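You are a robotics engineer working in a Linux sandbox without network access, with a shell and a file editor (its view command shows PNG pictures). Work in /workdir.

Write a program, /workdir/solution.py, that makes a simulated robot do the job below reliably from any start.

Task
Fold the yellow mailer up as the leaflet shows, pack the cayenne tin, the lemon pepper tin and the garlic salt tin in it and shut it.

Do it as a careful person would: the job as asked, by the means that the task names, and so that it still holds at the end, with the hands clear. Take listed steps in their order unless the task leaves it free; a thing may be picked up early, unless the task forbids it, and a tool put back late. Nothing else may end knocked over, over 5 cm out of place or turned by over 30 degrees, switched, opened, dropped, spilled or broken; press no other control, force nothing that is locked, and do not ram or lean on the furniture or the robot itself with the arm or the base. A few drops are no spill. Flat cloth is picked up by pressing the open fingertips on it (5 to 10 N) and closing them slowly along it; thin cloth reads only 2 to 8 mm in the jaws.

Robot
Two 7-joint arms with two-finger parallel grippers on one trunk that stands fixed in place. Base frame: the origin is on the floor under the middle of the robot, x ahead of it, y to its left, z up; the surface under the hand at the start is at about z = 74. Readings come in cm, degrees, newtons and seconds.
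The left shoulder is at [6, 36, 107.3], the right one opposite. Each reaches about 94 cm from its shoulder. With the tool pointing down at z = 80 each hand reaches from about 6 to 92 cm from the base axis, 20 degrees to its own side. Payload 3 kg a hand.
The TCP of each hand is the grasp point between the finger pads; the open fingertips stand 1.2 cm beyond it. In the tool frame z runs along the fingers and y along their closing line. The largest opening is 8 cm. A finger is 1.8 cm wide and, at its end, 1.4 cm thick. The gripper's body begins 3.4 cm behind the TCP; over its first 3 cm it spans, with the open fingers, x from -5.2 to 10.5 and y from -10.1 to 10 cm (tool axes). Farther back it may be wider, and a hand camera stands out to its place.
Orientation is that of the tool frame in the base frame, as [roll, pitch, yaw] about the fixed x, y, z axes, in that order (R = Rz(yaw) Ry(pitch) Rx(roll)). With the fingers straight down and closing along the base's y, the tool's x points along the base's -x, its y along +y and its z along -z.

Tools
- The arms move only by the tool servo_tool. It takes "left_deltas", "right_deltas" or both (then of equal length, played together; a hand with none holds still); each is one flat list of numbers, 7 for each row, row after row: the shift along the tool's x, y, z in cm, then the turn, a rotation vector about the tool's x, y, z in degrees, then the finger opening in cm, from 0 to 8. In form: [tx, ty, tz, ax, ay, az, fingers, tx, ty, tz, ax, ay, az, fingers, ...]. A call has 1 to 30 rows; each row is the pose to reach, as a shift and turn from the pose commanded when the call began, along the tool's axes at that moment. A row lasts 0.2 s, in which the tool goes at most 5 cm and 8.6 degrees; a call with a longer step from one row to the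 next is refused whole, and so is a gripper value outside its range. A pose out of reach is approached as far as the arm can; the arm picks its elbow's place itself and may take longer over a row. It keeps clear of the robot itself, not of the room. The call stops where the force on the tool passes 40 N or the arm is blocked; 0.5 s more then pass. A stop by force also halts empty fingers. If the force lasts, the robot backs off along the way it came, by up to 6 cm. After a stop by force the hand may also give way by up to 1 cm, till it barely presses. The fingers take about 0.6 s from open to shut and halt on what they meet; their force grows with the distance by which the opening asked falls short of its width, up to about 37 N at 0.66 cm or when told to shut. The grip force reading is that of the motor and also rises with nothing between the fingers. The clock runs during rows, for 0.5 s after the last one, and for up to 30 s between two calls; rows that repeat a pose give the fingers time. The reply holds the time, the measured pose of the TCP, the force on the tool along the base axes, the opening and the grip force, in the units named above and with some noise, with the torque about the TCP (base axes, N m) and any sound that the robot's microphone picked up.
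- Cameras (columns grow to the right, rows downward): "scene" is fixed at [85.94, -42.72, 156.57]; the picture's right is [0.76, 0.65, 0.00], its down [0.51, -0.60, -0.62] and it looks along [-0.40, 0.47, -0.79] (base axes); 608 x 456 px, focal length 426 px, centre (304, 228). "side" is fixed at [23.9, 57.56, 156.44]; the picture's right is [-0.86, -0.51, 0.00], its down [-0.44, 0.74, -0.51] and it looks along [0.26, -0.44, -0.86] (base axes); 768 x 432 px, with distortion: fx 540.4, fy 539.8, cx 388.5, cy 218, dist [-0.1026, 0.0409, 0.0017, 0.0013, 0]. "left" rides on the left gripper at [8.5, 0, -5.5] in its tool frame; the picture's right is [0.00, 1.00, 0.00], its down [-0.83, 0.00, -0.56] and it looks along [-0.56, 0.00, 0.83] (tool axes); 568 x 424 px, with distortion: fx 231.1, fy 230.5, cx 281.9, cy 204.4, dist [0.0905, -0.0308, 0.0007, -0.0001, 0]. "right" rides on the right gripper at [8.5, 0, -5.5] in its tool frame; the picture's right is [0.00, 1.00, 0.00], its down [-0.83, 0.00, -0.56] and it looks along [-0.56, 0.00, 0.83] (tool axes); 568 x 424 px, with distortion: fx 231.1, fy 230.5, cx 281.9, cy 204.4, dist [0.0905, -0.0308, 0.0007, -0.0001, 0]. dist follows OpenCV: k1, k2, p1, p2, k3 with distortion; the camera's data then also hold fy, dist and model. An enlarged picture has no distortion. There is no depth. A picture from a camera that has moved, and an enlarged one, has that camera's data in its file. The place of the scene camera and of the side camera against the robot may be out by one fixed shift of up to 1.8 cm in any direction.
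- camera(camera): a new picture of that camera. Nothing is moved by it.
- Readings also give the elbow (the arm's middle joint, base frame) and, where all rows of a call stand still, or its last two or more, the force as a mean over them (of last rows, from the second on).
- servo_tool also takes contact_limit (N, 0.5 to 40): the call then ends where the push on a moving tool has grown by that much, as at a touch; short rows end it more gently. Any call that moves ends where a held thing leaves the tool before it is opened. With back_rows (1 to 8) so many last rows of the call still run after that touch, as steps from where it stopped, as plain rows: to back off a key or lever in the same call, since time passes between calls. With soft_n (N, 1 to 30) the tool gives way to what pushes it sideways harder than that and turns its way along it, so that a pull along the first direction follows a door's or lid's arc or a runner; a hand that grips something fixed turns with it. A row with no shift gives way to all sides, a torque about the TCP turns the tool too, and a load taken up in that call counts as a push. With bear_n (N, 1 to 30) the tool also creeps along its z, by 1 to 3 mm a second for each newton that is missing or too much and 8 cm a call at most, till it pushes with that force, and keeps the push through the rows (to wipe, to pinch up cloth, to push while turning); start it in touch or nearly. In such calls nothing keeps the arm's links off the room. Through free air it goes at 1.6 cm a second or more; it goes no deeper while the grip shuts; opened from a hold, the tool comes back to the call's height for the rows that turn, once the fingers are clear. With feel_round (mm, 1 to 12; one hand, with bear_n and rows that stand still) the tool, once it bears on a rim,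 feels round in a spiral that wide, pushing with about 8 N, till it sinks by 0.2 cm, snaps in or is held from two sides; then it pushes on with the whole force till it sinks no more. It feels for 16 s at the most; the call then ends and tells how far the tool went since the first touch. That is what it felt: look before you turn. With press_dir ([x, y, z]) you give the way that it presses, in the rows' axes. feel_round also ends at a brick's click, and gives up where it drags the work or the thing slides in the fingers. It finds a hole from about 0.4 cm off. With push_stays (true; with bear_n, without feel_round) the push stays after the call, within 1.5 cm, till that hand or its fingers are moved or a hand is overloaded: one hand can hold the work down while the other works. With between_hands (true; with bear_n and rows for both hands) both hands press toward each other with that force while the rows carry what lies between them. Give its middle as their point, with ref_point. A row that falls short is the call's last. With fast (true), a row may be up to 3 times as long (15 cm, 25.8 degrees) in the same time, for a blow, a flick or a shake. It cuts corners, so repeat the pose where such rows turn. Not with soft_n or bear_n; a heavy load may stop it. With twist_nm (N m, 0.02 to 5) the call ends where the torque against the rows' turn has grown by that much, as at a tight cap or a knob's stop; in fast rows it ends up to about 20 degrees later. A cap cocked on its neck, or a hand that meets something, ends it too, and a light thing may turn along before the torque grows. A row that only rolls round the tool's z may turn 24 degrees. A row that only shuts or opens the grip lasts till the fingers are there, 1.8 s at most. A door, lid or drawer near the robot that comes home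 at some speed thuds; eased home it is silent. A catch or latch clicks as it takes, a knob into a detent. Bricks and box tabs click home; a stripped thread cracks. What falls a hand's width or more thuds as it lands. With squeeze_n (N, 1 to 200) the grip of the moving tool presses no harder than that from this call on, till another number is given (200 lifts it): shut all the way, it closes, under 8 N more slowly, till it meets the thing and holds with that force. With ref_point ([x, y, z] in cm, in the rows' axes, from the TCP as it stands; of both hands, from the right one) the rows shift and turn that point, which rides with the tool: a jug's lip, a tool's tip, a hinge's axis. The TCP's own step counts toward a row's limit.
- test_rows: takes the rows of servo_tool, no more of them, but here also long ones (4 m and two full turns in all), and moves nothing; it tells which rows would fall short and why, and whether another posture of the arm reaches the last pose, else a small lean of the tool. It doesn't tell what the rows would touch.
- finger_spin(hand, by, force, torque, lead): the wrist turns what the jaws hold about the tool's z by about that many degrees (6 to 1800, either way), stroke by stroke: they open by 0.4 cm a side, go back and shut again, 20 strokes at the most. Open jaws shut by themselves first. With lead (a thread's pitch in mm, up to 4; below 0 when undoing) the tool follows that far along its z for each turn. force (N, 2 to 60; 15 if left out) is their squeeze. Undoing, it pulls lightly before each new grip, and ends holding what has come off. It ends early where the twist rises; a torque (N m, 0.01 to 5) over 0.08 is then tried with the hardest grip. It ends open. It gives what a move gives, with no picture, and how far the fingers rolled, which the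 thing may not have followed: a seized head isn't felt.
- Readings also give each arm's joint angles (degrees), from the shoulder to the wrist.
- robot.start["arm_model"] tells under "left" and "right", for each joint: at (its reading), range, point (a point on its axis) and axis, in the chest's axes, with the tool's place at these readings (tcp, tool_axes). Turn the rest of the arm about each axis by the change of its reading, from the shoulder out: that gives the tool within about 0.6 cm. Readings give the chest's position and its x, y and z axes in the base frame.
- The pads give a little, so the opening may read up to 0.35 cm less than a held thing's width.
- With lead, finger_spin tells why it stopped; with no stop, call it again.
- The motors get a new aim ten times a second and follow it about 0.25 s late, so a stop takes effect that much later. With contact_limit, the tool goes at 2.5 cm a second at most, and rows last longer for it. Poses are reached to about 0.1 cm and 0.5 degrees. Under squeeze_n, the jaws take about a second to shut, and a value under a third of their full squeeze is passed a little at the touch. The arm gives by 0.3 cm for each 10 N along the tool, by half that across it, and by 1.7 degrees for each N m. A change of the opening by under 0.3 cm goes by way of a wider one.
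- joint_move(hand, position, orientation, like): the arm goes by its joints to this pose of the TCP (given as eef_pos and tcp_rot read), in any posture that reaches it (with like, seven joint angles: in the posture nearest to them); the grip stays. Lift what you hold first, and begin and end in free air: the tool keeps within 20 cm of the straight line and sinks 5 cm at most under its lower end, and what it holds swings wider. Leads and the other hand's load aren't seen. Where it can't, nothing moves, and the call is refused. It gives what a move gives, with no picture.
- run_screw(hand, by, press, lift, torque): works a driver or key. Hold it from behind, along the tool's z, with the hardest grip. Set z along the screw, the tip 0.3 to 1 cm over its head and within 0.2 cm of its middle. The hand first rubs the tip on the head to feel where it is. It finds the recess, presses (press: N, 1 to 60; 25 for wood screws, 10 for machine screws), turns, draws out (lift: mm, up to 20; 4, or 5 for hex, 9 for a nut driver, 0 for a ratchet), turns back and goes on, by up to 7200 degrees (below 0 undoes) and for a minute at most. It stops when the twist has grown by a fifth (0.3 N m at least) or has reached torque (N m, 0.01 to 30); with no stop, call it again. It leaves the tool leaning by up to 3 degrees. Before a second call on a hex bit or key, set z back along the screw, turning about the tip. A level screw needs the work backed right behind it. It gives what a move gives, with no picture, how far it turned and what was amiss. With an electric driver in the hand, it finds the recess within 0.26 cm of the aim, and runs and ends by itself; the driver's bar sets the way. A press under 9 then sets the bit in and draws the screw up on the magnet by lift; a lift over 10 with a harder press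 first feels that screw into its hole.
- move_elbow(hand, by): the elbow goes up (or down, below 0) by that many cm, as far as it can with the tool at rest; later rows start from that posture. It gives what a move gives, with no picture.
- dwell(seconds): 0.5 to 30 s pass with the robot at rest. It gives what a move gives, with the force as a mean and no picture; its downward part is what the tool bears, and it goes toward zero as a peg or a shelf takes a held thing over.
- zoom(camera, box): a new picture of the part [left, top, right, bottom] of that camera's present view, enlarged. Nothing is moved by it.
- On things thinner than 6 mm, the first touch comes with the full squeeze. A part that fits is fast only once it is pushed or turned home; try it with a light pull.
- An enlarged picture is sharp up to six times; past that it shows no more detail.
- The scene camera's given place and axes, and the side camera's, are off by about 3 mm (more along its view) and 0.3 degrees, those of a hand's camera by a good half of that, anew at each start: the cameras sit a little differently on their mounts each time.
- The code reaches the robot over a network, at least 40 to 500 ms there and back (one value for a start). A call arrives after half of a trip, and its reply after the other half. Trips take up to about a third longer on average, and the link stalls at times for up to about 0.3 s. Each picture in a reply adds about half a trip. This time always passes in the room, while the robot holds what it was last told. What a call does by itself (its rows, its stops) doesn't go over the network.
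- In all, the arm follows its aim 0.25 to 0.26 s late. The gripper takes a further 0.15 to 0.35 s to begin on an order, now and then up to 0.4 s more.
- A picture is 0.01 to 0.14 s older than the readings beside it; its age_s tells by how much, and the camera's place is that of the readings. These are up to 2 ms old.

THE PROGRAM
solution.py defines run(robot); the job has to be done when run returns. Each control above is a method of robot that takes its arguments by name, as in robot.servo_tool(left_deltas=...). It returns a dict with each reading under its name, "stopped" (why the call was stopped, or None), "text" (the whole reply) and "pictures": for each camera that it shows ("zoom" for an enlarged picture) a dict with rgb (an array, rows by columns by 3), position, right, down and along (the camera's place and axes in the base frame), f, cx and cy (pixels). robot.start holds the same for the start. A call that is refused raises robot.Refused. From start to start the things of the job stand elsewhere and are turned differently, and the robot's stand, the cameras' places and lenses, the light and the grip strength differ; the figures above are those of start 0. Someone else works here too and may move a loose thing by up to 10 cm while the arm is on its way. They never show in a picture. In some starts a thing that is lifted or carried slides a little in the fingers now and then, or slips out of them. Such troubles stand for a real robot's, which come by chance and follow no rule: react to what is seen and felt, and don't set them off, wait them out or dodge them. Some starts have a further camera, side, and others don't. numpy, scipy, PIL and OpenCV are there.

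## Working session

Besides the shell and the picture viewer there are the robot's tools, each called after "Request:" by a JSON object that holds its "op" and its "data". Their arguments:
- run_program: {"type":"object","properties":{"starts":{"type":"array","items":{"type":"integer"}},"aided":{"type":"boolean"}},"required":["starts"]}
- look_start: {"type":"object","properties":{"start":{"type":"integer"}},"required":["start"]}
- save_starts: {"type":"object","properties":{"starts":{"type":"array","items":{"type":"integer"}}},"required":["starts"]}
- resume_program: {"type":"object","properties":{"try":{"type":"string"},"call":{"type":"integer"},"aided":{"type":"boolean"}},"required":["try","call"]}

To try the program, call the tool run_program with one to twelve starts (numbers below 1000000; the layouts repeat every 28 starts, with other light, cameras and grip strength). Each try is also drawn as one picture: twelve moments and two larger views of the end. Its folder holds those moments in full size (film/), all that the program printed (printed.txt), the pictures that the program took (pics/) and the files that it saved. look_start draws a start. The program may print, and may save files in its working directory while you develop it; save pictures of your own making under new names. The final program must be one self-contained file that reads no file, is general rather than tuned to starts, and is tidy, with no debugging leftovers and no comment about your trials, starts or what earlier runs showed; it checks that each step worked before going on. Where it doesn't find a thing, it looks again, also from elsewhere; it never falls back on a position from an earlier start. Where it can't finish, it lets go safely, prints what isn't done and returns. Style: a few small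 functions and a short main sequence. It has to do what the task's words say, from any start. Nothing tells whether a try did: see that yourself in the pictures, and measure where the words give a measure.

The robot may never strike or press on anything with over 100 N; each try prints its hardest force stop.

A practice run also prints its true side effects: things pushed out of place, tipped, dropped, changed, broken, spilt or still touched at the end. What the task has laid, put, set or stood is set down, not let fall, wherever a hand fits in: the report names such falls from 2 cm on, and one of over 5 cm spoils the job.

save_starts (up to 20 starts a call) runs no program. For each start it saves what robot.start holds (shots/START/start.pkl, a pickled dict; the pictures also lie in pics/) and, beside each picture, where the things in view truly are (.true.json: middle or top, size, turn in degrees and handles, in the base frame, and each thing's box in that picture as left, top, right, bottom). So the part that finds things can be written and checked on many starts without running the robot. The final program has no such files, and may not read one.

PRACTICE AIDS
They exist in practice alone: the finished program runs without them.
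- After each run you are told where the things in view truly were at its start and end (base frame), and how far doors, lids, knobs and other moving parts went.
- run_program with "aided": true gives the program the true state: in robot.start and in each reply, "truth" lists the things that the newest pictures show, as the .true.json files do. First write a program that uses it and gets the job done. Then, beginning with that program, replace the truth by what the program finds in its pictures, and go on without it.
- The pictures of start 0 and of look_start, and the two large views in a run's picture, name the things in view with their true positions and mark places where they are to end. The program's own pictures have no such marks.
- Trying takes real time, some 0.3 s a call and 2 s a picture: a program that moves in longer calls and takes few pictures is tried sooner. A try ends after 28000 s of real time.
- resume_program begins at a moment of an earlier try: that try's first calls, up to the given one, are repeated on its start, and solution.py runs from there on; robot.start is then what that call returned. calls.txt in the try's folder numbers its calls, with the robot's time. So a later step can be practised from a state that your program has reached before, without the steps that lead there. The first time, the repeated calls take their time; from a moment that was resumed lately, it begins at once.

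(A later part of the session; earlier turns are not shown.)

```bash
cd /workdir; cat lib0.py
```

```text
import numpy as np, cv2, time, re
from scipy.spatial.transform import Rotation as Ro
A=np.array
np.set_printoptions(suppress=True)
def unit(v): v=A(v,float); return v/np.linalg.norm(v)
def rot(ax,deg): return Ro.from_rotvec(unit(ax)*np.radians(deg)).as_matrix()
def cs(a): return np.cos(np.radians(a)),np.sin(np.radians(a))
def heading(o): return np.degrees(np.arctan2(o[1],o[0]))
def wrap(a,mid=0): return (a-mid+180)%360-180+mid
X,Y,Z=np.eye(3)
DOWN=np.diag([1.,-1,-1])
def hand(cam,lean=0,roll=0): return rot(Z,cam)@DOWN@rot(Y,-lean)@rot(X,roll)
def tilt(R,toward,deg): return rot(np.cross(Z,[*cs(toward),0]),deg)@R
def split(R):
    ax=np.cross(-Z,R[:,2]); n=np.linalg.norm(ax); sw=ax/n*np.arctan2(n,-R[2,2]) if n>1e-9 else ax
    return heading((Ro.from_rotvec(-sw).as_matrix()@R)[:,0]),sw
def join(tw,sw): return Ro.from_rotvec(sw).as_matrix()@rot(Z,tw)@DOWN
def proj(c,P):
    d=A(P,float)-c['position']; z=d@c['along']; x=d@c['right']/z; y=d@c['down']/z
    if 'dist' in c:
        k1,k2,p1,p2,k3=c['dist']; r2=x*x+y*y; k=1+k1*r2+k2*r2*r2
        x,y=x*k+2*p1*x*y+p2*(r2+2*x*x), y*k+p1*(r2+2*y*y)+2*p2*x*y
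    return c['cx']+c['f']*x, c['cy']+c.get('fy',c['f'])*y
SH={'left':A([6,36,107.3]),'right':A([6,-36,107.3])}
class Bot:
    joints=False; verbose=True
    def __init__(s,robot):
        s.r=robot; s.last=robot.start; s.o=np.zeros(3); s.M=np.eye(3); s.cmd={}; s.var={}; s.holding={}; s.cams=dict(robot.start.get('pictures') or {})
        if 'left_eef_pos' not in s.last: s.last=robot.dwell(seconds=0.5)
        for h in SH: s.sync(h); s.cmd[h][2]=float(np.clip(s.last[h+'_grip_width'],0,8))
    def frame(s,x,y,yaw,z=74.0): s.o=A([x,y,z]); s.M=rot(Z,yaw)
    def meas(s,h):
        R=Ro.from_euler('xyz',s.last[h+'_tcp_rot'],degrees=True).as_matrix(); return A(s.last[h+'_eef_pos']),R
    def sync(s,h):
        p,R=s.meas(h); s.cmd[h]=[p,R,s.cmd[h][2] if h in s.cmd else 8.0]; s.var[h]=3.
    def pose(s,h):
        p,R,g=s.cmd[h]; return s.M.T@(p+1.2*R[:,2]-s.o), s.M.T@R, g
    def tip(s,h):
        p,R=s.meas(h); return s.M.T@(p+1.2*R[:,2]-s.o)
    def force(s,h): return s.M.T@A(s.last[h+'_force'])
    def turn(s,h,R0,R1,t1):
        a,b=split(R0)[0],split(R1)[0]; d=wrap(b-a)
        if abs(d)<50: return d
        j7=s.last[h+'_joint angles'][6]; sg=1 if h=='left' else -1
        daz=heading(t1-SH[h])-heading(s.meas(h)[0]-SH[h]); d0=wrap(a-split(s.meas(h)[1])[0])
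        return min((d,d-360,d+360),key=lambda x:abs(j7+sg*(d0+x-daz)+45))
    def go(s,left=None,right=None,step=4.0,turn=8.0,hold=0,tag='',**kw):
        paths={h:([w] if isinstance(w,tuple) else list(w)) for h,w in (('left',left),('right',right)) if w is not None}
        n=max(len(w) for w in paths.values()); rows={h:[] for h in paths}; cur={h:list(s.cmd[h]) for h in paths}
        for i in range(n):
            tg={};k=1
            for h,w in paths.items():
                t,R,g=(tuple(w[min(i,len(w)-1)])+(None,None))[:3]
                R0=cur[h][1]; R=R0 if R is None else s.M@R; g=cur[h][2] if g is None else g
                t0=cur[h][0]+1.2*R0[:,2]; t=t0 if t is None else s.o+s.M@A(t,float)
                a,sw=split(R0); da=s.turn(h,R0,R,t); ds=split(R)[1]-sw
                tg[h]=(t0,t,a,da,sw,ds,g); k=max(k,int(np.ceil(np.linalg.norm(t-t0)/step-1e-6)),int(np.ceil((np.degrees(np.linalg.norm(ds))+abs(da))/turn-1e-6)))
            for h,(t0,t,a,da,sw,ds,g) in tg.items():
                for f in np.arange(1,k+1)/k:
                    R=join(a+da*f,sw+ds*f); rows[h].append([t0+(t-t0)*f-1.2*R[:,2],R,g])
                cur[h]=rows[h][-1]
        for h in rows: rows[h]+= [rows[h][-1]]*hold
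        a=0; tries=0
        for h in rows:
            if 'bear_n' not in kw: s.holding.pop(h,None)
        N=len(rows[h])
        while a<N:
            args={}
            for h in rows:
                p0,R0,_=s.cmd[h]
                args[h+'_deltas']=[float(x) for p,R,g in rows[h][a:a+30] for x in (*(R0.T@(p-p0)),*Ro.from_matrix(R0.T@R).as_rotvec(degrees=True),g)]
            s.last=s.r.servo_tool(**args,**kw)
            for h in rows: s.cmd[h]=list(rows[h][a:a+30][-1])
            why=s.last['stopped'] or ('short' if 'short by' in s.last['text'] else None)
            if why or 'bear_n' in kw or 'soft_n' in kw:
                for h in (s.cmd if s.last['stopped'] else rows):
                    s.sync(h)
                    if not s.last['stopped'] and 'push_stays' not in kw: R_=s.cmd[h][1]; s.cmd[h][0]=s.cmd[h][0]-R_@(R_.T@A(s.last[h+'_force'])*[0.015,0.015,0.03])
            else:
                for h in rows:
                    if np.linalg.norm(s.force(h))<1.5 and s.tip(h)[2]>0.8:
                        k=s.var[h]/(s.var[h]+1); s.var[h]*=1-k; p,R=s.meas(h)
                        s.cmd[h][0]=s.cmd[h][0]+k*(p-s.cmd[h][0]); s.cmd[h][1]=Ro.from_rotvec(k*Ro.from_matrix(R@s.cmd[h][1].T).as_rotvec()).as_matrix()@s.cmd[h][1]
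            m=re.search(r'stopped in row (\d+) \((\w+) hand\): the force',s.last['text'])
            if m and tries<2 and 'bear_n' not in kw and 'contact_limit' not in kw:
                tries+=1; a+=max(int(m[1])-2,0); s.say('SPIKE '+m[2]); print('   ',s.last['stopped'])
                for k,(n,d) in list(s.holding.items()): press(s,k,n,d)
                continue
            m=re.search(r'stopped in row (\d+) \((\w+) hand\): the held',s.last['text'])
            if m and tries<4:
                tries+=1; a+=max(int(m[1])-2,0); s.say('LEFT '+m[2]); continue
            if why: break
            a+=30
        s.say(tag,list(rows),why)
        if why and s.strict and 'contact_limit' not in kw: raise Halt
        return why
    strict=True
    def say(s,tag,hs=('left','right'),why=None):
        extra=[l for l in s.last['text'].split('\n') if not l.startswith(('left_','right_','chest','time','stops so')) and 'joints allow' not in l]
        if tag or extra:
            o=[]
            for h in hs:
                e=np.degrees(Ro.from_matrix(s.meas(h)[1].T@s.cmd[h][1]).magnitude()); d=s.tip(h)-s.pose(h)[0]
                o.append(f"{h[0].upper()}{np.round(s.tip(h),2)}"+(f" d{np.round(d,2)}" if np.abs(d).max()>0.15 else '')+(f" rot{e:.1f}" if e>1 else '')+(f" F{np.round(s.force(h),1)}" if np.abs(s.force(h)).max()>1.2 else '')+(f" g{s.last[h+'_grip_width']}" if abs(s.last[h+'_grip_width']-s.cmd[h][2])>0.05 else '')+(' q%s'%np.round(s.last[h+'_joint angles']).astype(int) if s.joints or why else '')+(' ELB%.0f'%s.last['right_elbow'][1] if h=='right' and s.last['right_elbow'][1]<-40 else ''))
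            print(f"[{s.r._n-1}] {tag}",*o,*[e[:200] for e in extra],s.anglestr(s.last) if s.verbose else '')
    def dwell(s,t=0.5,tag='dwell'):
        s.last=s.r.dwell(seconds=t); s.say(tag)
    def snap(s,cam='scene',at=(0,3,3),half=20,tag=''):
        if cam not in s.cams or cam in SH: s.cams[cam]=s.r.camera(camera=cam)['pictures'][cam]
        c=s.cams[cam]; P=s.o+s.M@A(at,float); x,y=proj(c,P); w=half*c['f']/((P-c['position'])@c['along']); H,W=c['rgb'].shape[:2]; w=min(w,W/2); h=w*H/W
        x=np.clip(x,w,W-w); y=np.clip(y,h,H-h)
        r=s.r.zoom(camera=cam,box=[int(x-w),int(y-h),int(x+w),int(y+h)])
        print(f'   [{s.r._n-1}] pic {cam} {tag}',s.anglestr(r)); return r
    shown={}
    def anglestr(s,r):
        o=[]
        for t in r.get('truth') or []:
            if 'now' in t: k=''.join(w[0] for w in t['name'].split()[2:])+('' if 'wing' not in t['name'] else 'g'); v='%d'%round(t['now'])
            elif t['name']=='yellow mailer': k='M'; v='%.1f,%.1f,%.1f'%truth_pose(r)+(f" tilt{t['tilt']}" if t['tilt'] else '')
            else: continue
            if s.shown.get(k,'0')!=v: o.append(k+'='+v); s.shown[k]=v
        return ' '.join(sorted(o))
class Halt(Exception): pass
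def truth_pose(r):
    th={t['name'].replace('yellow mailer','').strip():t for t in r['truth']}
    loc={'front wall':(0,-5.15),'back wall':(0,5.15),'left outer wall':(-9.82,0),'right outer wall':(9.82,0)}
    a=[(0,0)];q=[th['']['centre'][:2]]
    for n,p in loc.items():
        if n in th: a.append(p); q.append(th[n]['pivot'][:2])
    for s,sg in (('left',-1),('right',1)):
        if s+' wall top' in th and s+' outer wall' in th and abs(th[s+' outer wall']['now'])<3: a.append((15.74*sg,0)); q.append(th[s+' wall top']['pivot'][:2])
    if len(a)<2: return (*q[0],th['']['yaw'])
    a=A(a,float)@[1,1j]; q=A(q)@[1,1j]; e=np.sum((q-q.mean())*np.conj(a-a.mean())); e/=abs(e); o=q.mean()-e*a.mean()
    return o.real,o.imag,np.degrees(np.angle(e))
def touch(R,point,n,half=(0.9,1.4)):
    n=A(n,float); c=-sum(np.clip((R[:,i]@n)*6,-1,1)*half[i]*R[:,i] for i in (0,1))
    return A(point,float)-c
def chain(angles,lens,v0=5.15):
    p=A([0,v0,0.14]); a=0
    for t,l in zip(angles,lens):
        a+=t; c,s=cs(a); p=p+l*A([0,c,s])
    return p,A([0,s,-c])
def vz(v,z,u=0): return A([u,v,z],float)
def edge_pt(H,o,a,r,below):
    c,s=cs(a); return H+(r*c+0.14*s+0.9)*o+(r*s-0.14*c-below)*Z
def poke(H,o,a,r,R=None):
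    c,s=cs(a); n=s*o-c*Z
    return (H+r*(c*o+s*Z)+0.14*n+0.9*o,R)
def run(robot):
    b=Bot(robot)
    try: job(b,robot)
    except Halt:
        print('HALT'); b.snap('scene')
def poke(H,o,a,r,lean=0):
    c,s=cs(a); n=s*o-c*Z; R=hand(heading(o),lean)
    return (H+r*(c*o+s*Z)+0.14*n+0.9*np.clip((R[:,0]@n)*5,-1,1)*R[:,0],R)
def press(b,h,n=10,d=(0,0,-1),rows=6):
    b.go(**{h:(None,)},hold=rows,bear_n=n,push_stays=True,press_dir=[float(x) for x in b.pose(h)[1].T@A(d,float)],tag='bear')
def press(b,h,n=9,d=(0,0,-1),rows=7):
    for i in range(3):
        try: b.go(**{h:(None,)},hold=rows,bear_n=n,push_stays=True,press_dir=[float(x) for x in b.pose(h)[1].T@A(d,float)],tag='bear'); b.holding[h]=(n,d); return
        except Halt: pass
    raise Halt
def rest(H,o,a,r,lean,d):
    c,s=cs(a); R=hand(heading(o),lean); C=H+r*(c*o+s*Z)+0.14*(s*o-c*Z)
    return (C+0.9*R[:,0]+d*R[:,2],R)
def knee(a,l,s,lean):
    H=vz(5.15,0.14); c,sn=cs(a); return poke(H+5.91*(c*Y+sn*Z),Y,a+l,s,lean)
def back12(b,hu=-3,hv=-1.5,hl=15):
    RL=hand(90); RR=hand(-90,hl); H=vz(5.15,0.14); o=Y; L=21.15
    b.go(left=((0,27.8,12),RL,4),right=((hu,hv,12),RR,6))
    b.go(left=((0,27.8,0.8),),right=((hu,hv,1.0),))
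    G=lambda w,**k: b.go(left=w,**k)
    press(b,'right',10)
    G(((0,27.4,0.03),),step=0.2)
    p=b.pose('left')[0]
    for i in range(9):
        p=p-0.07*Y; G((p,),hold=1)
        if b.force('left')[1]>5: break
    G([(p+edge_pt(H,o,x,L-0.015*x-0.0016*max(x-16,0)**2,0.1)-edge_pt(H,o,0,L,0.1),) for x in np.linspace(0,31,9)[1:]],hold=8,tag='arc')
    G([(b.pose('left')[0]+2.5*Y,),(vz(28.5,5),hand(90,20)),(vz(28.5,0.6),),(vz(27.1,0.6),)],step=2,tag='under')
    G([rest(H,o,a,21.35,l,d) for a,l,d in ((7,27,1.4),(10,35,2),(15,42,2.3),(22,48,2.3),(30,50,2.3),(45,50,2.3))],step=1.5,tag='rest')
    G([knee(a,28,12.5,50) for a in (35,55,80)],step=1.5,tag='poke')
    G([knee(a,l,s,45) for a,l,s in ((72,24,8),(66,20,4),(62,15,1.5))],step=1.5,tag='slide')
def flift(b,h,H,o,L,amax,u=0,g=4,shrink=0.004,lean=0,n=5,cam=None):
    G=lambda w,**k: b.go(**{h:w},**k)
    e=H+(L+1.1)*o; e[2]=0.03
    G((e,),step=0.25)
    p=b.pose(h)[0]
    for i in range(9):
        p=p-0.07*o; G((p,),hold=1)
        if b.force(h)@o>n: break
    b.say('pre',[h])
    for a0,a1 in ((0,amax/3),(amax/3,amax*2/3),(amax*2/3,amax)):
        G([(p+edge_pt(H,o,x,L-shrink*x,0.1)-edge_pt(H,o,0,L,0.1),) for x in np.linspace(a0,a1,6)[1:]],tag='arc %d'%a1)
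def pinch(H,o,a,r,ha=None,side=1):
    c,s=cs(a); ha=a if ha is None else ha
    return H+r*(c*o+s*Z), tilt(hand(heading(o)+90*side),heading(o),90-ha)
def back(b,hu=-1,hv=-2,hl=24,hold=12):
    RL=hand(90); RR=hand(-93,hl); H=vz(5.15,0.14); o=Y; L=21.15
    b.go(left=((0,27.8,12),RL,4),right=((hu,hv,12),RR,6))
    b.go(left=((0,27.8,0.8),),right=((hu,hv,1.3),))
    G=lambda w,**k: b.go(left=w,**k)
    press(b,'right',13)
    G(((0,27.4,0.03),),step=0.2)
    p=b.pose('left')[0]
    for i in range(9):
        p=p-0.07*Y; G((p,),hold=1)
        if b.force('left')[1]>5: break
    G([(p+edge_pt(H,o,x,L-0.015*x-0.0016*max(x-16,0)**2,0.1)-edge_pt(H,o,0,L,0.1),) for x in np.linspace(0,31,9)[1:]],hold=8,tag='arc')
    G([(b.pose('left')[0]+2.5*Y,),(vz(28.5,5),hand(90,20)),(vz(28.5,0.6),),(vz(27.1,0.6),)],step=2)
    G([rest(H,o,a,21.35,l,d) for a,l,d in ((7,27,1.4),(10,35,2),(15,42,2.3),(22,48,2.3),(30,50,2.3),(45,50,2.3))],step=1.5)
    G([knee(a,28,12.5,50) for a in (35,55,80)],step=1.5,tag='poke')
    G([knee(72,24,8,45),(vz(12,7),),(vz(11,4.2),hand(90,42))],step=1.5,tag='down')
    G([poke(H,Y,a,r,l) for a,r,l in ((72,5.2,42),(90,5.4,44),(105,5.3,44),(122,5.1,42),(138,4.7,38),(149,4.4,35))],step=0.7,tag='146')
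    for i in range(8):
        t=b.tip('left')-H; a=np.degrees(np.arctan2(t[2],t[1])+np.arcsin(0.14/np.hypot(*t[1:])))
        if a>144 or np.linalg.norm(b.force('left'))>22: break
        G((b.pose('left')[0]-0.2*unit([0,0.35,0.94]),),hold=1,tag='more %.0f'%a)
    b.dwell(hold)
    G([poke(H,Y,a,4.6,l) for a,l in ((140,35),(130,38),(110,43),(90,43),(70,42))]+[(vz(20,6),),(vz(24,24),hand(90,10),0)],step=2,tag='away')
    b.go(right=[((hu,hv,1.6),),((hu,-14,10),)],step=2,tag='off')
def tipto(a,r=18.5,e0=74): return vz(5.15,0.14)+r*vz(*cs(e0-a))-0.9*Y
def wallgrip(tilt_,ha,u=4,r=3.7,wa=None):
    c,s=cs(tilt_); wa=ha if wa is None else wa
    return vz(5.15-10.3*c,0.14+10.3*s,u)+r*vz(-cs(wa)[0],cs(wa)[1]), tilt(hand(0),-90,90-ha)
HU,HL=6.5,22
def wallgrip(tilt_,ha,u=HU,r=3.7,wa=None,sg=1):
    c,s=cs(tilt_); wa=ha if wa is None else wa
    return vz(5.15-10.3*c,0.14+10.3*s,u*sg)+r*vz(-cs(wa)[0],cs(wa)[1]), tilt(hand(90-90*sg,HL),-90,90-ha)
def front(b):
    b.frame(*truth_pose(b.last)); G=lambda w,**k: b.go(left=w,**k)
    P=lambda e,r=18.6: vz(5.15,0.14)+r*vz(*cs(e))
    R=tilt(hand(180),90,40)
    G([(P(62)-7*R[:,2],R,8),(P(62),)],tag='over'); G((None,None,3.5),hold=2)
    G([(P(e,r),tilt(hand(180),90,l)) for e,l,r in ((52,42,18.6),(40,44,18.6),(26,44,18.8),(12,42,19.3))],step=1,tag='tip')
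    p,R=wallgrip(38,58,wa=38)
    b.go(right=[(p-8*R[:,2],R,8),(p,)],step=2,tag='in')
    b.go(right=(None,None,0),hold=4,tag='shut')
    G([(None,None,8),(P(12,19.3)+[0,4,4],),(vz(30,22),hand(180))],tag='let go')
    b.go(right=[wallgrip(t,a) for t,a in ((32,58),(22,62),(12,68),(4,75),(0,82),(0,90),(0,98))],step=0.7,turn=3,hold=8,tag='98')
    b.go(right=wallgrip(0,90),turn=2,tag='90')
def carry(b,h,x,y,yaw):
    p,R,g=b.pose(h); o0=b.o.copy(); y0=heading(b.M[:,0]); n=int(abs(wrap(yaw-y0))/6)+2; w=[]
    for f in np.arange(1,n+1)/n:
        M=rot(Z,y0+wrap(yaw-y0)*f); o=o0+(A([x,y,74])-o0)*f
        w.append((b.M.T@(o+M@p-b.o),b.M.T@M@R))
    b.go(**{h:w},step=2); b.frame(x,y,yaw); b.say('carried',[h])
def tipoff(R,n): return sum(np.clip((R[:,i]@n)*4,-1,1)*k*R[:,i] for i,k in ((0,0.9),(1,1.4)))
def earpt(sg,fb,e,R,beta=90,r=3.3,z=3.2):
    up=A([0,fb*cs(beta)[0],cs(beta)[1]]); inn=A([0,-fb*cs(beta)[1],cs(beta)[0]]); c,s=cs(e)
    d=sg*c*X+s*inn; n=sg*s*X-c*inn; p=A([9.5*sg,5.15*fb,0.14])+r*d+0.14*n+tipoff(R,n)
    return p+up*(z-p[2])/up[2]
def ears(b,sg,emax=140,hold=8):
    h='left' if sg<0 else 'right'; G=lambda w,**k: b.go(**{h:w},**k); R=hand(-90+45*sg,20)
    for fb,beta in ((-1,90),(1,80)):
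        E=lambda e: earpt(sg,fb,e,R,beta)
        s0=E(0)+fb*(1.8 if fb>0 else 0.8)*Y
        G([(s0+sg*4*X+(8*Z if fb<0 else 0),R,0),(s0+sg*4*X,),(s0,)],tag='at')
        G([(E(e),) for e in range(0,emax+1,10)],step=1,hold=hold,tag='ear')
        G([(E(e),) for e in range(emax,60,-20)]+[(A([17*sg,0,3.2]),)],step=1,tag='off')
def ears(b,sg,hold=8,which=(-1,1)):
    h='left' if sg<0 else 'right'; G=lambda w,**k: b.go(**{h:w},**k); R=hand(-90+45*sg,20)
    for fb,beta,emax in ((-1,90,132),(1,84,150)):
        if fb not in which: continue
        E=lambda e: earpt(sg,fb,e,R,beta,r=3.3 if fb<0 else np.interp(e,[50,110],[4.0,2.9]),z=3.2 if fb<0 else np.interp(e,[30,90],[3.2,2.6]))
        s0=E(0)+fb*(2 if fb>0 else 0.8)*Y
        G([(s0+sg*4*X+(8*Z if fb<0 else 0),R,0),(s0+sg*4*X,),(s0,)],tag='at')
        if fb>0:
            for a0,a1 in ((0,60),(70,80),(90,100)): G([(E(e),) for e in range(a0,a1+1,10)],step=1,tag='e%d'%a1)
        G([(E(e),) for e in np.linspace(0 if fb<0 else 110,emax,14 if fb<0 else 5)],step=1,hold=hold,tag='ear')
        G([(E(e),) for e in range(emax,60,-20)]+[(A([17*sg,0,3.2]),)],step=1,tag='off')
def sidelift(b,sg,amax=21):
    h='left' if sg<0 else 'right'; G=lambda w,**k: b.go(**{h:w},**k); o=sg*X; H=9.82*o+0.14*Z; L=12.33
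    G([(A([24*sg,0,5]),hand(heading(o)),4),(A([24*sg,0,0.7]),)]); G((A([23.5*sg,0,0.03]),),step=0.25)
    p=b.pose(h)[0]
    for i in range(14):
        p=p-0.08*o; G((p,),hold=1)
        if b.force(h)@o>3.5: break
    b.say('pre',[h]); a0=0
    for a in (amax*0.4,amax*0.75,amax):
        G([(p+edge_pt(H,o,x,L-0.0014*x*x,0.1)-edge_pt(H,o,0,L,0.1),) for x in np.linspace(a0,a,4)[1:]],tag='arc %d'%a); a0=a
    b.dwell(2)
    G([(b.pose(h)[0]+2.5*o,),(A([24*sg,0,1]),)],step=1,tag='off')
def side(b,sg):
    h,k=('left','right') if sg<0 else ('right','left'); G=lambda w,**kw: b.go(**{h:w},**kw); K=lambda w,**kw: b.go(**{k:w},**kw)
    o=sg*X; H=9.82*o+0.14*Z-2.0*Y; p0=b.pose(k)[0]; up=5
    G([(A([27*sg,-2.5,6]),hand(heading(o),30),0)])
    K((p0+vz(10.3*(1-cs(29)[0]),up),),step=1,tag='raised')
    G([(A([25*sg,-2,1.4]),),(A([22.3*sg,-2,1.4]),)],step=1,tag='under')
    K((p0+0.2*Z,),step=0.6,tag='lowered'); press(b,k,9)
    G([rest(H,o,a,r,l,d) for a,r,l,d in ((16,12.3,32,1.8),(22,12.25,40,2.1),(30,12.2,47,2.2),(45,12.2,48,2.2))],step=1,tag='rest')
    G([poke(H,o,a,11,45) for a in (45,55,68)],step=1,tag='poke')
    def strad(P,n,rho,g,tw=1):
        R=tilt(hand(heading(o)-sg*tw*wrap(sg*(heading(o)+90))),heading(o),rho); c=cs(rho)[0]*o-cs(rho)[1]*Z
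        if g==0: return (P+tipoff(R,n),R,0)
        return (P+(g/2+0.7+0.7*np.clip(4*(c@n),-1,1))*c,R,g)
    c,s=cs(70); n=s*o-c*Z; P=H+10.8*(c*o+s*Z)+0.14*n+1.0*Y
    G([strad(P,n,l,0,t) for t,l in ((0.33,40),(0.66,35),(1,30))],tag='turned')
    G([strad(P,n,30,g) for g in (1.5,3,4.5,6)],step=0.4,tag='opened')
    def hem(f,r=4.1):
        c,s=cs(f); n=c*o+s*Z; a=cs(f/2)
        return 9.82*o+6.06*Z+0.68*(-a[1]*o+a[0]*Z)+r*(-s*o+c*Z)+0.14*n,n
    G([strad(*hem(f),30,6) for f in (-10,0,20,40)],step=1,tag='hem40')
    G([strad(*hem(f),l,5.6) for f,l in ((60,30),(75,28),(90,25))],step=1,tag='hem90')
    b.snap('scene',(9*sg,0,4),14)
    for f in (105,120,135,148,160,170):
        P,n=hem(f); rho=(180-f)*0.28; g=(10.0-P@o)/cs(rho)[0]; G(strad(P,n,rho,g),step=0.4,hold=2,tag='hem%d'%f)
    G((9.5*o+2.2*Z,hand(-90),0),step=0.3,hold=6,tag='shut',squeeze_n=8)
    for z in (1.8,1.5,1.2,0.9,0.6):
        G((9.5*o+z*Z,),hold=2,tag='palm')
        if b.force(h)[2]>26: break
    G((9.5*o+2.0*Z,),step=0.4,squeeze_n=200)
    G((None,None,4),hold=3,tag='open'); G((9.5*o+9*Z,),step=1,tag='up')
def nudge(b,sg):
    h='left' if sg<0 else 'right'; G=lambda w,**kw: b.go(**{h:w},**kw)
    G([(A([19*sg,5,8]),hand(90-90*sg,50),0),(A([19*sg,14,7.5]),),(A([12.5*sg,14,7.5]),)])
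    G([(A([12.5*sg,11.5,9.4]),),(A([12.5*sg,9.6,10.2]),)],step=0.8,tag='nudge')
    G([(A([12.5*sg,12.5,8.7]),),(A([19*sg,12.5,8.7]),)],step=1,tag='nudged')
def hemgo(b,sg,a0=20):
    h,k=('left','right') if sg<0 else ('right','left'); G=lambda w,**kw: b.go(**{h:w},**kw)
    o=sg*X; H=9.82*o+0.14*Z-2.0*Y
    def strad(P,n,rho,g,tw=1):
        R=tilt(hand(heading(o)-sg*tw*wrap(sg*(heading(o)+90))),heading(o),rho); c=cs(rho)[0]*o-cs(rho)[1]*Z
        if g==0: return (P+tipoff(R,n),R,0)
        return (P+(g/2+0.7+0.7*np.clip(4*(c@n),-1,1))*c,R,g)
    G([(A([25*sg,-2,2.5]),hand(heading(o),45),0),(A([19.5*sg,-2,2.5]),)],tag='under')
    G([rest(H,o,a,r,l,d) for a,r,l,d in ((30,12.2,47,2.2),(45,12.2,48,2.2))],step=1,tag='rest')
    G([poke(H,o,a,11,45) for a in (45,55,68)],step=1,tag='poke')
    c,s=cs(70); n=s*o-c*Z; P=H+10.8*(c*o+s*Z)+0.14*n+1.0*Y
    G([strad(P,n,l,0,t) for t,l in ((0.33,40),(0.66,35),(1,30))],tag='turned')
    G([strad(P,n,30,g) for g in (1.5,3,4.5,6)],step=0.4,tag='opened')
    def hem(f,r=4.1):
        c,s=cs(f); n=c*o+s*Z; a=cs(f/2)
        return 9.82*o+6.06*Z+0.68*(-a[1]*o+a[0]*Z)+r*(-s*o+c*Z)+0.14*n-1.0*Y,n
    G([strad(*hem(f),30,6) for f in (-10,0,20,40)],step=1,tag='hem40')
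    G([strad(*hem(f),l,5.6) for f,l in ((60,30),(75,28),(90,25))],step=1,tag='hem90')
    for f in (105,120,135,148,160,170):
        P,n=hem(f); rho=(180-f)*0.28; g=(10.0-P@o)/cs(rho)[0]; G(strad(P,n,rho,g),step=0.4,hold=2,tag='hem%d'%f)
def side(b,sg,vw=-1.0):
    h,k=('left','right') if sg<0 else ('right','left'); G=lambda w,**kw: b.go(**{h:w},**kw); K=lambda w,**kw: b.go(**{k:w},**kw)
    o=sg*X; H=9.82*o+0.14*Z-2.0*Y; p0=b.pose(k)[0]; up=5 if sg<0 else 3.5
    G([(A([27*sg,-2.5,6]),hand(heading(o),30),0)])
    K((p0+vz(10.3*(1-cs(29)[0])*(sg<0),up),),step=1,tag='raised')
    G([(A([25*sg,-2,1.4]),),(A([22.3*sg,-2,1.4]),)],step=1,tag='under')
    K((p0+0.2*Z,),step=0.6,tag='lowered'); press(b,k,9)
    G([rest(H,o,a,r,l,d) for a,r,l,d in ((16,12.3,32,1.8),(22,12.25,40,2.1),(30,12.2,47,2.2),(45,12.2,48,2.2))],step=1,tag='rest')
    G([poke(H,o,a,11,45) for a in (45,55,68)],step=1,tag='poke')
    def strad(P,n,rho,g,tw=1):
        R=tilt(hand(heading(o)-sg*tw*wrap(sg*(heading(o)+90))),heading(o),rho); c=cs(rho)[0]*o-cs(rho)[1]*Z
        if g==0: return (P+tipoff(R,n),R,0)
        return (P+(g/2+0.7+0.7*np.clip(4*(c@n),-1,1))*c,R,g)
    c,s=cs(70); n=s*o-c*Z; P=H+10.8*(c*o+s*Z)+0.14*n+1.0*Y
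    G([strad(P,n,l,0,t) for t,l in ((0.33,40),(0.66,35),(1,30))],tag='turned')
    G([strad(P,n,30,g) for g in (1.5,3,4.5,6)],step=0.4,tag='opened')
    def hem(f,r=4.1):
        c,s=cs(f); n=c*o+s*Z; a=cs(f/2)
        return 9.82*o+6.06*Z+0.68*(-a[1]*o+a[0]*Z)+r*(-s*o+c*Z)+0.14*n+vw*Y,n
    G([strad(*hem(f),30,6) for f in (-10,0,20,40)],step=1,tag='hem40')
    G([strad(*hem(f),l,5.6) for f,l in ((60,30),(75,28),(90,25))],step=1,tag='hem90')
    w=[]
    for f in (105,120,135,148,160,170):
        P,n=hem(f); rho=(180-f)*0.28; g=(10.0-P@o)/cs(rho)[0]; w.append(strad(P,n,rho,g))
    G(w,step=0.4,hold=2,tag='hem170')
    G((9.5*o+2.3*Z+vw*Y,hand(-90),0),step=0.3,hold=6,tag='shut',squeeze_n=15)
    for i in range(10):
        G((None,),hold=25,bear_n=28,squeeze_n=8,tag='palm')
        if 'click' in b.last['text']: break
    G((9.5*o+2.2*Z+vw*Y,),step=0.4,squeeze_n=200)
    G((None,None,3),hold=3,tag='open'); G((9.5*o+9*Z+vw*Y,),step=1,tag='up')
def handover(b,sg):
    h,k=('left','right') if sg<0 else ('right','left'); G=lambda w,**kw: b.go(**{h:w},**kw); K=lambda w,**kw: b.go(**{k:w},**kw)
    p,R=wallgrip(0,90,sg=sg)
    G([(A([14*sg,-5,12]),),(p-7*R[:,2],R,3),(p,)],step=2,tag='at wall'); G((None,None,0),hold=4,tag='shut')
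    p,R,_=b.pose(k); K((p+0.05*Z,None,3),hold=3,tag='rel'); K([(p-7*R[:,2],),(A([-20*sg,-10,12]),)],step=2)
    press(b,h,8)
def ears(b,sg,hold=2,which=(-1,1)):
    h='left' if sg<0 else 'right'; G=lambda w,**k: b.go(**{h:w},**k)
    for fb,beta,emax,ln in ((-1,90,132,20),(1,84,150,30)):
        if fb not in which: continue
        R=hand(-90+45*sg,ln)
        E=lambda e: earpt(sg,fb,e,R,beta,r=3.3 if fb<0 else np.interp(e,[50,110],[3.9,2.9]),z=3.2 if fb<0 else np.interp(e,[30,90],[3.0,2.6]))
        s0=E(0)+fb*((1.9 if sg<0 else 1.4) if fb>0 else 0.8)*Y
        G([(s0+sg*4*X+(8*Z if fb<0 else 0),R,0),(s0+sg*4*X,),(s0,)],tag='at')
        G([(E(e),) for e in np.linspace(0,emax,16)],step=1,hold=hold,tag='ear')
        G([(E(e),) for e in range(emax,60,-20)]+[(A([17*sg,0,3.2]),)],step=1,tag='off')
def lidframe(bw,phi):
    O=vz(5.15,0.14)+5.91*vz(*cs(bw)); c,s=cs(90-phi); return O,vz(c,s),vz(-s,c)
def wing(b,sg,phi=35,nend=0.0):
    h='left' if sg<0 else 'right'; G=lambda w,**k: b.go(**{h:w},**k)
    O,S,N=lidframe(83,phi); R=hand(-90+70*sg,40); P=lambda u,s,n:(O+u*sg*X+s*S+n*N,R,0)
    G([P(19,5,2),P(17.5,4.2,-2),P(14.2,4.2,-2)],tag='behind')
    for p in ((13.5,4.2,1),(12.3,4.3,3.5),(10,4.5,5),(7.5,4.5,4.4),(6,4.5,2.2),(5.5,4.5,1.0),(5.5,4.5,nend)): G(P(*p),step=0.8,tag='w')
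    G([P(6,4.5,2.2),P(7.5,4.5,4.2),P(12,5,5),P(17,6,5)],step=1.2,tag='off')
def tuckgrip(phi,t,u=4.5,r=2.2,bw=86,sg=1):
    O,S,N=lidframe(bw,phi); return O+u*sg*X+9.96*S+r*(cs(t)[0]*S+cs(t)[1]*N),tilt(hand(90-90*sg),90,phi-t)
def tuck(b,sg,phi=35):
    h='left' if sg<0 else 'right'; G=lambda w,**k: b.go(**{h:w},**k)
    p,R=tuckgrip(phi,0,sg=sg,bw=84)
    G([(A([20*sg,8,22]),),(p-5*R[:,2],R,6),(p,)],tag='over'); G((None,None,0),hold=4,tag='shut')
    for f,t in ((45,30),(53,60),(58,85),(60,108)): G(tuckgrip(f,t,sg=sg),step=0.8,turn=5,tag='t%d'%t)
    G([tuckgrip(f,t,sg=sg) for f,t in ((52,80),(46,60))],turn=5,tag='back')
    p,R,_=b.pose(h); G((None,None,4),hold=3,tag='open'); G((p-6*R[:,2],),tag='off')
def show(b,t,s='left'):
    th={x['name'][14:]:x.get('now') for x in b.last['truth']}; print('    ',t,[th.get(k) for k in ('back wall',s+' wall top',s+' inner wall',s+' outer wall',s+' back ear')])
```

```bash
cd /workdir; tail -12 solution.py; cat clear.py; cat fk.py; cat mont.py; ls runs | tail -8; ls runs/070_start14; cat runs/070_start14/printed.txt | tail -30
```

```text
def job(b,robot):
    b.frame(*truth_pose(robot.start)); b.cmd['right'][2]=0
    G=lambda w,**k: b.go(left=w,**k); K=lambda w,**k: b.go(right=w,**k)
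    b.verbose=False; show(b,'0'); print(robot.start['text'])
    G((None,),hold=3,bear_n=20,tag='palm'); show(b,'')
    G((A([-8.5,-1,2.15]),None,3.1),tag='ease'); show(b,'')
    G([(A([-9.1,-1,2.2]),None,1.9),(A([-9.5,-1,2.3]),None,0)],step=0.2,hold=4,tag='shut',squeeze_n=200); show(b,'')
    G((None,),hold=3,squeeze_n=10,tag='soft'); show(b,'')
    for i in range(2):
        G((None,),hold=12,bear_n=25,tag='palm'); show(b,'')
    G((A([-9.5,-1,2.0]),),tag='ease'); show(b,'')
    G((None,None,2.5),hold=3,tag='open'); G((A([-9.5,-1,9]),),step=1,tag='up'); show(b,'end'); b.dwell(20); show(b,'end')
from lib0 import *
def grid(poly,h=0.35):
    P=A(poly,float); pts=[a+(b-a)*t for a,b in zip(P,np.roll(P,-1,0)) for t in np.arange(0,1,h/np.linalg.norm(b-a))]
    lo,hi=P.min(0),P.max(0)
    pts+=[A([x,y]) for x in np.arange(lo[0],hi[0],0.8) for y in np.arange(lo[1],hi[1],0.8) if cv2.pointPolygonTest(P.astype('f4'),(x,y),False)>0]
    return A(pts)
rect=lambda a,b,c,d:[(a,c),(b,c),(b,d),(a,d)]
GW=grid([(0,.29),(.88,.44),(1.78,.94),(3.58,2.44),(4.98,4.24),(4.98,7.54),(0,9.34)]); GL=grid(rect(-8.72,8.72,0,9.96)); GT=grid(rect(-8.3,8.3,0,5.28)); GB=grid(rect(-9.55,9.55,0,5.91)); GH=grid(rect(-5.2,5.2,0,6.2))
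def lidframe(bw,l):
    O=vz(5.15,0.14)+5.91*vz(*cs(bw)); c,s=cs(bw+l); return O,vz(c,s),vz(-s,c)
def panels(bw=83,l=-28,wl=0,wr=0,t=0,fw=90):
    O,S,N=lidframe(bw,l); o={}
    o['lid']=O+GL[:,:1]*X+GL[:,1:]*S
    o['tuck']=O+9.96*S+GT[:,:1]*X+GT[:,1:]*(cs(t)[0]*S+cs(t)[1]*N)
    for n,sg,w in (('wl',-1,wl),('wr',1,wr)): o[n]=O+8.72*sg*X+GW[:,1:]*S+GW[:,:1]*(cs(w)[0]*sg*X+cs(w)[1]*N)
    o['back']=vz(5.15,0.14)+GB[:,:1]*X+GB[:,1:]*vz(*cs(bw)); o['front']=vz(-5.15,0.14)+GB[:,:1]*X+GB[:,1:]*vz(-cs(fw)[0],cs(fw)[1])
    o['hems']=np.vstack([u*X+GH[:,:1]*Y+GH[:,1:]*Z for u in (-9.82,-9.14,9.14,9.82)])
    return o
def boxes(g):
    B={}
    for s in (-1,1):
        B['f%+d'%s]=((0,s*(g/2+.7),.95),(.9,.7,.95)); B['k%+d'%s]=((0,s*(g/2+1.2),2.6),(.95,.75,.7)); B['b%+d'%s]=((0,s*(g/2+1.7),3.95),(1.05,.9,.65))
    B.update(palm=((0,0,5.8),(2.2,10.2,1.2)),body=((0,0,9.1),(3.1,10.2,2.1)),block=((-2.6,0,9.6),(2.6,2,2.3)),wrist=((0,0,18),(4.2,4.2,7)),cam=((8.9,0,7.3),(1.8,1.6,1.8)),arm=((5.5,0,10),(3,0.8,2)))
    return B
def dist(P,tip,R,g):
    Q=(P-A(tip))@R*[1,1,-1]; o={}
    for n,(c,h) in boxes(g).items():
        q=np.abs(Q-c)-h; o[n]=(np.linalg.norm(np.maximum(q,0),axis=1)+np.minimum(q.max(1),0)).min()-0.14
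    n=min(o,key=o.get); return o[n],n
def report(pose,lim=1.0,**k):
    return ' '.join('%s:%s%.1f'%(n,w,d) for n,P in panels(**k).items() for d,w in [dist(P,*pose)] if d<lim)
def sweep(path,name,w=0,lim=0.8,**k):
    out=[]
    for i,(a,b) in enumerate(zip(path,path[1:])):
        for f in np.linspace(0,1,12)[1:]:
            pose=(A(a[0])+(A(b[0])-A(a[0]))*f,Ro.from_rotvec(f*Ro.from_matrix(b[1]@a[1].T).as_rotvec()).as_matrix()@a[1],a[2]+(b[2]-a[2])*f)
            key='tuck' if name=='t' else name
            while w<180 and dist(panels(**k,**{name:w})[key],*pose)[0]<0: w+=2
        out.append('%d w=%d %s'%(i+1,w,report(pose,lim,**k,**{name:w})))
    return out
import numpy as np, pickle
from scipy.spatial.transform import Rotation as Ro
AM=pickle.load(open('/workdir/shots/25/start.pkl','rb'))['arm_model']
def fk(h,q,am=AM):
    m=am[h]; R=np.eye(3); t=np.array([0,0,107.3]); P=[];Ax=[]
    for p,a,q0,qq in zip(m['point'],m['axis'],m['at'],q):
        p=np.array(p);a=np.array(a)/np.linalg.norm(a); P.append(R@p+t); Ax.append(R@a)
        r=Ro.from_rotvec(a*np.radians(qq-q0)).as_matrix(); t=t+R@(p-r@p); R=R@r
    return np.array(P),np.array(Ax),R@m['tcp']+t,R@np.array(m['tool_axes']).T
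A=np.array
Q0={'left':A([5.,10,2,115,0,52,6]),'right':A([15.,5,5,120,0,53,17])}
def ik(h,tip,R,q=None,n=60):
    q=(Q0[h] if q is None else q).astype(float).copy(); rg=A(AM[h]['range'])
    tgt=A(tip)-1.2*R[:,2]
    for i in range(n):
        P,Ax,t,Rc=fk(h,q); e=np.r_[tgt-t,20*Ro.from_matrix(R@Rc.T).as_rotvec()]
        if np.abs(e).max()<0.01: break
        J=np.vstack([np.cross(Ax,t-P).T,20*Ax.T]); d=J.T@np.linalg.solve(J@J.T+4*np.eye(6),e)
        d*=min(1,0.25/np.abs(d).max()); q+=np.degrees(d); q[:6]=np.clip(q[:6],rg[:6,0],rg[:6,1])
    q[6]=(q[6]+225)%360-225
    return q,np.abs(e).max()
def spheres(h,q):
    P,Ax,t,R=fk(h,q); W=P[5]; y=Ax[5]*(-1 if h=='left' else 1); f=Ax[4]*np.sign(Ax[4]@(W-P[3])); x,yy,z=R.T; tip=t+1.2*z
    caps=[(P[3]-5*Ax[3],P[3]+5*Ax[3],6.5),(W-36*f,W-23*f,6),(W-22*f+4*y,W-5*f+8.5*y,4),(W,W+8.5*y,5.2),(W,tip-21.9*z,5),(tip-26*z,tip-14*z,4.8),
      (tip-14*z,tip-14*z+6*yy,3.2),(tip-7.6*z-7.5*yy,tip-7.6*z+7.5*yy,3),(tip-7.3*z+9*x,tip-12*z+4*x,1.9),(tip-1.2*z,tip-5*z,1.2),(tip-8*z-3.6*x,tip-8*z-3*x,1.6)]
    return A([[*(a+(b-a)*s),r] for a,b,r in caps for s in np.linspace(0,1,6)])
def gap(ql,qr):
    a,b=spheres('left',ql)[:42],spheres('right',qr)[:42]
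    d=np.linalg.norm(a[:,None,:3]-b[None,:,:3],axis=2)-a[:,None,3]-b[None,:,3]; i=np.unravel_index(d.argmin(),d.shape); return float(round(d.min(),1)),int(i[0]//6),int(i[1]//6)
def check(frame,L,Rr):
    from lib0 import rot,Z
    M=rot(Z,frame[2]); o=A([frame[0],frame[1],74.])
    (ql,el),(qr,er)=ik('left',o+M@A(L[0],float),M@L[1]),ik('right',o+M@A(Rr[0],float),M@Rr[1])
    return gap(ql,qr),float(round(el,1)),float(round(er,1)),ql.round().astype(int),qr.round().astype(int)
import sys
from PIL import Image, ImageDraw
out=sys.argv[1]; cols=int(sys.argv[2]); sc=float(sys.argv[3]); fs=sys.argv[4:]
ims=[Image.open(f).convert('RGB') for f in fs]
w=int(max(i.size[0] for i in ims)*sc); h=int(max(i.size[1] for i in ims)*sc)
rows=(len(ims)+cols-1)//cols
im=Image.new('RGB',(w*cols,h*rows))
for j,i in enumerate(ims):
    i=i.resize((int(i.size[0]*sc),int(i.size[1]*sc)),Image.LANCZOS)
    ImageDraw.Draw(i).text((3,3),fs[j].split('/')[-1],fill=(255,0,255))
    im.paste(i,((j%cols)*w,(j//cols)*h))
im.save(out,quality=90)
063_start14
064_start14
065_start14
066_start14
067_start14
068_start14
069_start14
070_start14
calls.txt
film
film.png
printed.txt
solution.py
right_force: [1.0, 0.1, 9.7]
right_mean force: [0.63, -0.44, 9.36]
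right_still pressing with: 9
right_moment: [0.01, -0.19, -0.19]
right_grip_width: 0.25
right_finger_force: 43.7
right_joint angles: [18.9, 47.3, 31.5, 111.8, -28.4, 12.1, -24.4]
right_elbow: [31.52, -22.94, 123.6]
left joints allow a turn about the tool's z of: [260.0, -160.0]
chest position: [-0.06, -0.05, 107.31]
chest axes: [[1.0, 0.0, 0.0006], [0.0, 1.0, 0.0003], [-0.0006, -0.0003, 1.0]]
[1] palm L[-8.44 -0.95  1.58] d[-0.02 -0.02  0.58] F[-1.6 -1.  19.4] 
      [84.0, 92.0, 62.9, 88.9, 89.6]
[2] ease L[-8.5  -1.2   1.87] d[ 0.   -0.2  -0.28] F[-1.1 -0.7 -1.9] 
      [83.6, 81.6, 72.8, 88.8, 89.2]
[3] shut L[-9.46 -1.21  2.04] d[ 0.04 -0.21 -0.26] F[-1.9 -1.4  1.8] g0.88 
      [82.6, 70.4, 109.7, 90.0, 89.5]
[4] soft L[-9.47 -1.22  2.04] g0.91 
      [82.6, 70.5, 109.6, 90.0, 89.5]
[5] palm L[-9.49 -1.1   1.58] d[-0.05 -0.09  0.77] F[-3.1 -5.8 25.7] g0.91 heard: click 
      [83.0, 86.5, 94.0, 89.7, 89.4]
[6] palm L[-9.49 -1.08  1.55] d[-0.05 -0.09  0.71] F[-3.1 -5.8 23.5] g0.91 
      [83.4, 89.0, 91.4, 89.6, 89.4]
[7] ease L[-9.53 -1.23  1.64] d[-0.03 -0.23 -0.36] F[-0.3  1.4 -3.6] g0.91 
      [83.4, 89.1, 91.4, 89.6, 89.4]
[8] open L[-9.56 -1.25  1.82] 
[9] up L[-9.48 -1.01  8.82] 
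     end [83.5, 88.5, 90.8, 89.5, 89.4]
[10] dwell L[-9.53 -0.94  8.87] R[ 6.43 -5.3   3.62] F[0.4 0.2 8.7] g0.25 
     end [83.5, 88.5, 90.8, 89.5, 89.4]
```

View /workdir/start0/pics/000_scene.png

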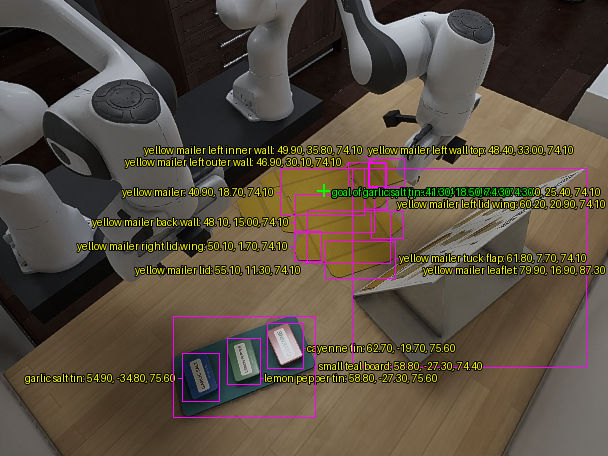

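```bash
cd /workdir; for r in 056 057 065 066 069; do echo "== $r"; awk '/^def job/{p=1} p' runs/${r}_start14/solution.py; done; cat runs/066_start14/printed.txt | tail -32 | cut -c1-220
```

```text
== 056
def job(b,robot):
    b.frame(*truth_pose(robot.start))
    back(b,hold=6); front(b)
    b.frame(*truth_pose(b.last)); carry(b,'right',50,24,-90); b.frame(*truth_pose(b.last))
    b.snap('scene',(0,0,6),25)
    ears(b,-1)
    b.go(left=((-25,0,12),)); b.snap('scene',(0,0,6),25)
== 057
def job(b,robot):
    b.frame(*truth_pose(robot.start)); b.cmd['right'][2]=0; b.cmd['left'][2]=0
    press(b,'right',8); b.frame(*truth_pose(b.last))
    ears(b,-1,which=(1,))
    sidelift(b,-1)
    b.snap('scene',(-12,0,4),18)
== 065
def job(b,robot):
    b.frame(*truth_pose(robot.start)); b.cmd['left'][2]=0; b.cmd['right'][2]=0
    ears(b,1,which=(1,))
    side(b,1)
    b.go(right=((25,0,14),)); b.snap('scene',(0,0,4),18)
== 066
def job(b,robot):
    b.frame(*truth_pose(robot.start)); b.cmd['left'][2]=0; b.cmd['right'][2]=0
    b.joints=True
    b.go(right=(A([22,-3,10]),hand(-30,10)),tag='up')
    p,R,g=b.pose('left'); b.go(left=(p+0.1*Z,)); carry(b,'left',51,33,-90); press(b,'left',8)
    b.frame(*truth_pose(b.last))
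    side(b,1)
    b.go(right=((25,0,14),)); b.snap('scene',(0,0,4),18)
== 069
def job(b,robot):
    b.frame(*truth_pose(robot.start)); b.cmd['right'][2]=0
    G=lambda w,**k: b.go(left=w,**k); K=lambda w,**k: b.go(right=w,**k)
    b.verbose=False; show(b,'0')
    G((A([-8.45,-1,2.3]),hand(-90),3.1),step=0.3,hold=2,tag='upright'); show(b,'')
    G((None,),hold=10,bear_n=25,tag='palm'); show(b,'')
    G((None,),hold=25,bear_n=25,tag='palm'); show(b,'')
    for i in range(3):
        G([(None,None,g) for g in (4.5,4.5,4.5,3.1,3.1,3.1)*4],bear_n=25,tag='chew'); show(b,'')
    G((A([-8.45,-1,2.1]),),tag='ease'); show(b,'')
    G((A([-9.5,-1,2.05]),None,0),step=0.3,hold=4,tag='shut',squeeze_n=200); show(b,'')
    for i in range(3):
        G((None,),hold=12,bear_n=28,squeeze_n=15,tag='palm'); show(b,'')
    G((None,None,2.5),hold=3,tag='open'); G((A([-9.5,-1,9]),),step=1,tag='up'); show(b,'end')
[1] up R[22.15 -2.97  9.88] q[  8  25  31 130 -24  21  -3] M=50.3,24.5,-88.9 bw=83 fw=89 lbe=89 liw=101 llwg=1 low=90 lwt=78 rfe=84
[3] carried L[-6.42 -5.24  3.75] F[2.4 0.9 3.8] g0.27 q[  26   20  -32  146   63   37 -154] M=50.9,33.0,-90.7 l=-28
[4] bear L[-6.45 -5.21  3.75] F[ 0.8 -2.3 10.1] g0.27 q[  26   20  -32  146   62   37 -153] M=50.9,33.0,-90.5 fw=90
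[6] raised L[-6.45 -5.38  6.93] g0.28 q[  28   12  -36  149   54   37 -146] M=50.7,33.1,-90.5 tilt8 fw=82
[7] under R[22.47 -1.84  1.37] d[ 0.17  0.16 -0.03] F[ 3.1  0.1 -0.8] q[  2  53  37 118 -30   3 -35] M=50.7,33.2,-90.3 tilt8 rbe=76 row=1
[8] lowered L[-6.49 -5.1   3.99] F[-2.  -1.6  1.2] g0.27 q[  25   19  -32  146   61   37 -153] M=50.9,33.0,-91.0 tilt1 fw=88 liw=102 lwt=77 riw=4 row=7 rwt=5
[9] bear L[-6.43 -5.05  3.75] F[-0.5 -1.   4.4] g0.27 q[  25   19  -31  146   62   37 -153] M=50.9,33.0,-90.9 fw=90 riw=5
[10] rest R[17.58 -1.86  6.61] q[ -7  63  49 117 -33  -6 -41] M=51.1,33.1,-90.2 riw=8 row=37 rwt=12
[11] poke R[14.71 -1.98  9.6 ] q[ -3  58  50 114 -31  -1 -37] M=51.1,33.1,-90.3 fw=89 rbe=83 rfe=87 rlwg=-1 row=58 rwt=13
[12] turned R[14.79 -0.93  9.55] q[ 21  41  31 110  11  12  31] M=51.2,33.1,-90.3 rbe=84 riw=6 row=62 rwt=11
[13] opened R[17.5  -1.    8.03] q[ 16  42  33 114  12   9  28] M=51.1,33.1,-90.3 row=63 rwt=10
[14] hem40 R[10.91 -1.06  7.77] F[1.3 0.4 0.9] q[ 27  46  27 102  10  13  34] rbe=90 rfe=90 riw=15 row=90 rwt=22
[15] hem90 R[ 7.88 -1.1   5.63] F[ 0.5 -1.4  2.2] q[37 51 19 93  7 19 40] riw=12 rwt=72
[16] hem170 R[ 9.05 -0.98  2.31] d[-0.09  0.02  0.25] F[-4.2 -0.1  5.1] g1.92 q[50 56  4 77 -2 44 55] M=51.2,33.0,-90.0 bw=84 rbe=89 rfe=89 riw=76 row=89 rwt=88
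[17] shut R[ 9.47 -1.05  2.42] F[-1.5 -0.9  3.6] g1.32 q[52 57  3 75 -3 48 56] M=51.2,32.9,-90.3 rbe=90 rfe=90 riw=102 row=90 rwt=71
[18] palm R[ 9.5  -0.74  1.63] F[ 7.9 -5.7 28.1] g0.91 q[52 58  3 74 -4 48 56] heard: click M=51.2,33.0,-90.0 riw=96 rwt=84
[20] open R[ 9.51 -0.79  1.65] q[52 58  3 74 -3 48 56] rbe=89 rfe=89 riw=95 rwt=85
[21] up R[ 9.52 -1.29  7.92] d[ 0.01 -0.17 -0.62] q[52 51  3 77 -3 52 56] M=51.2,33.0,-90.3
   [24] pic scene  M=51.2,33.0,-90.1
```

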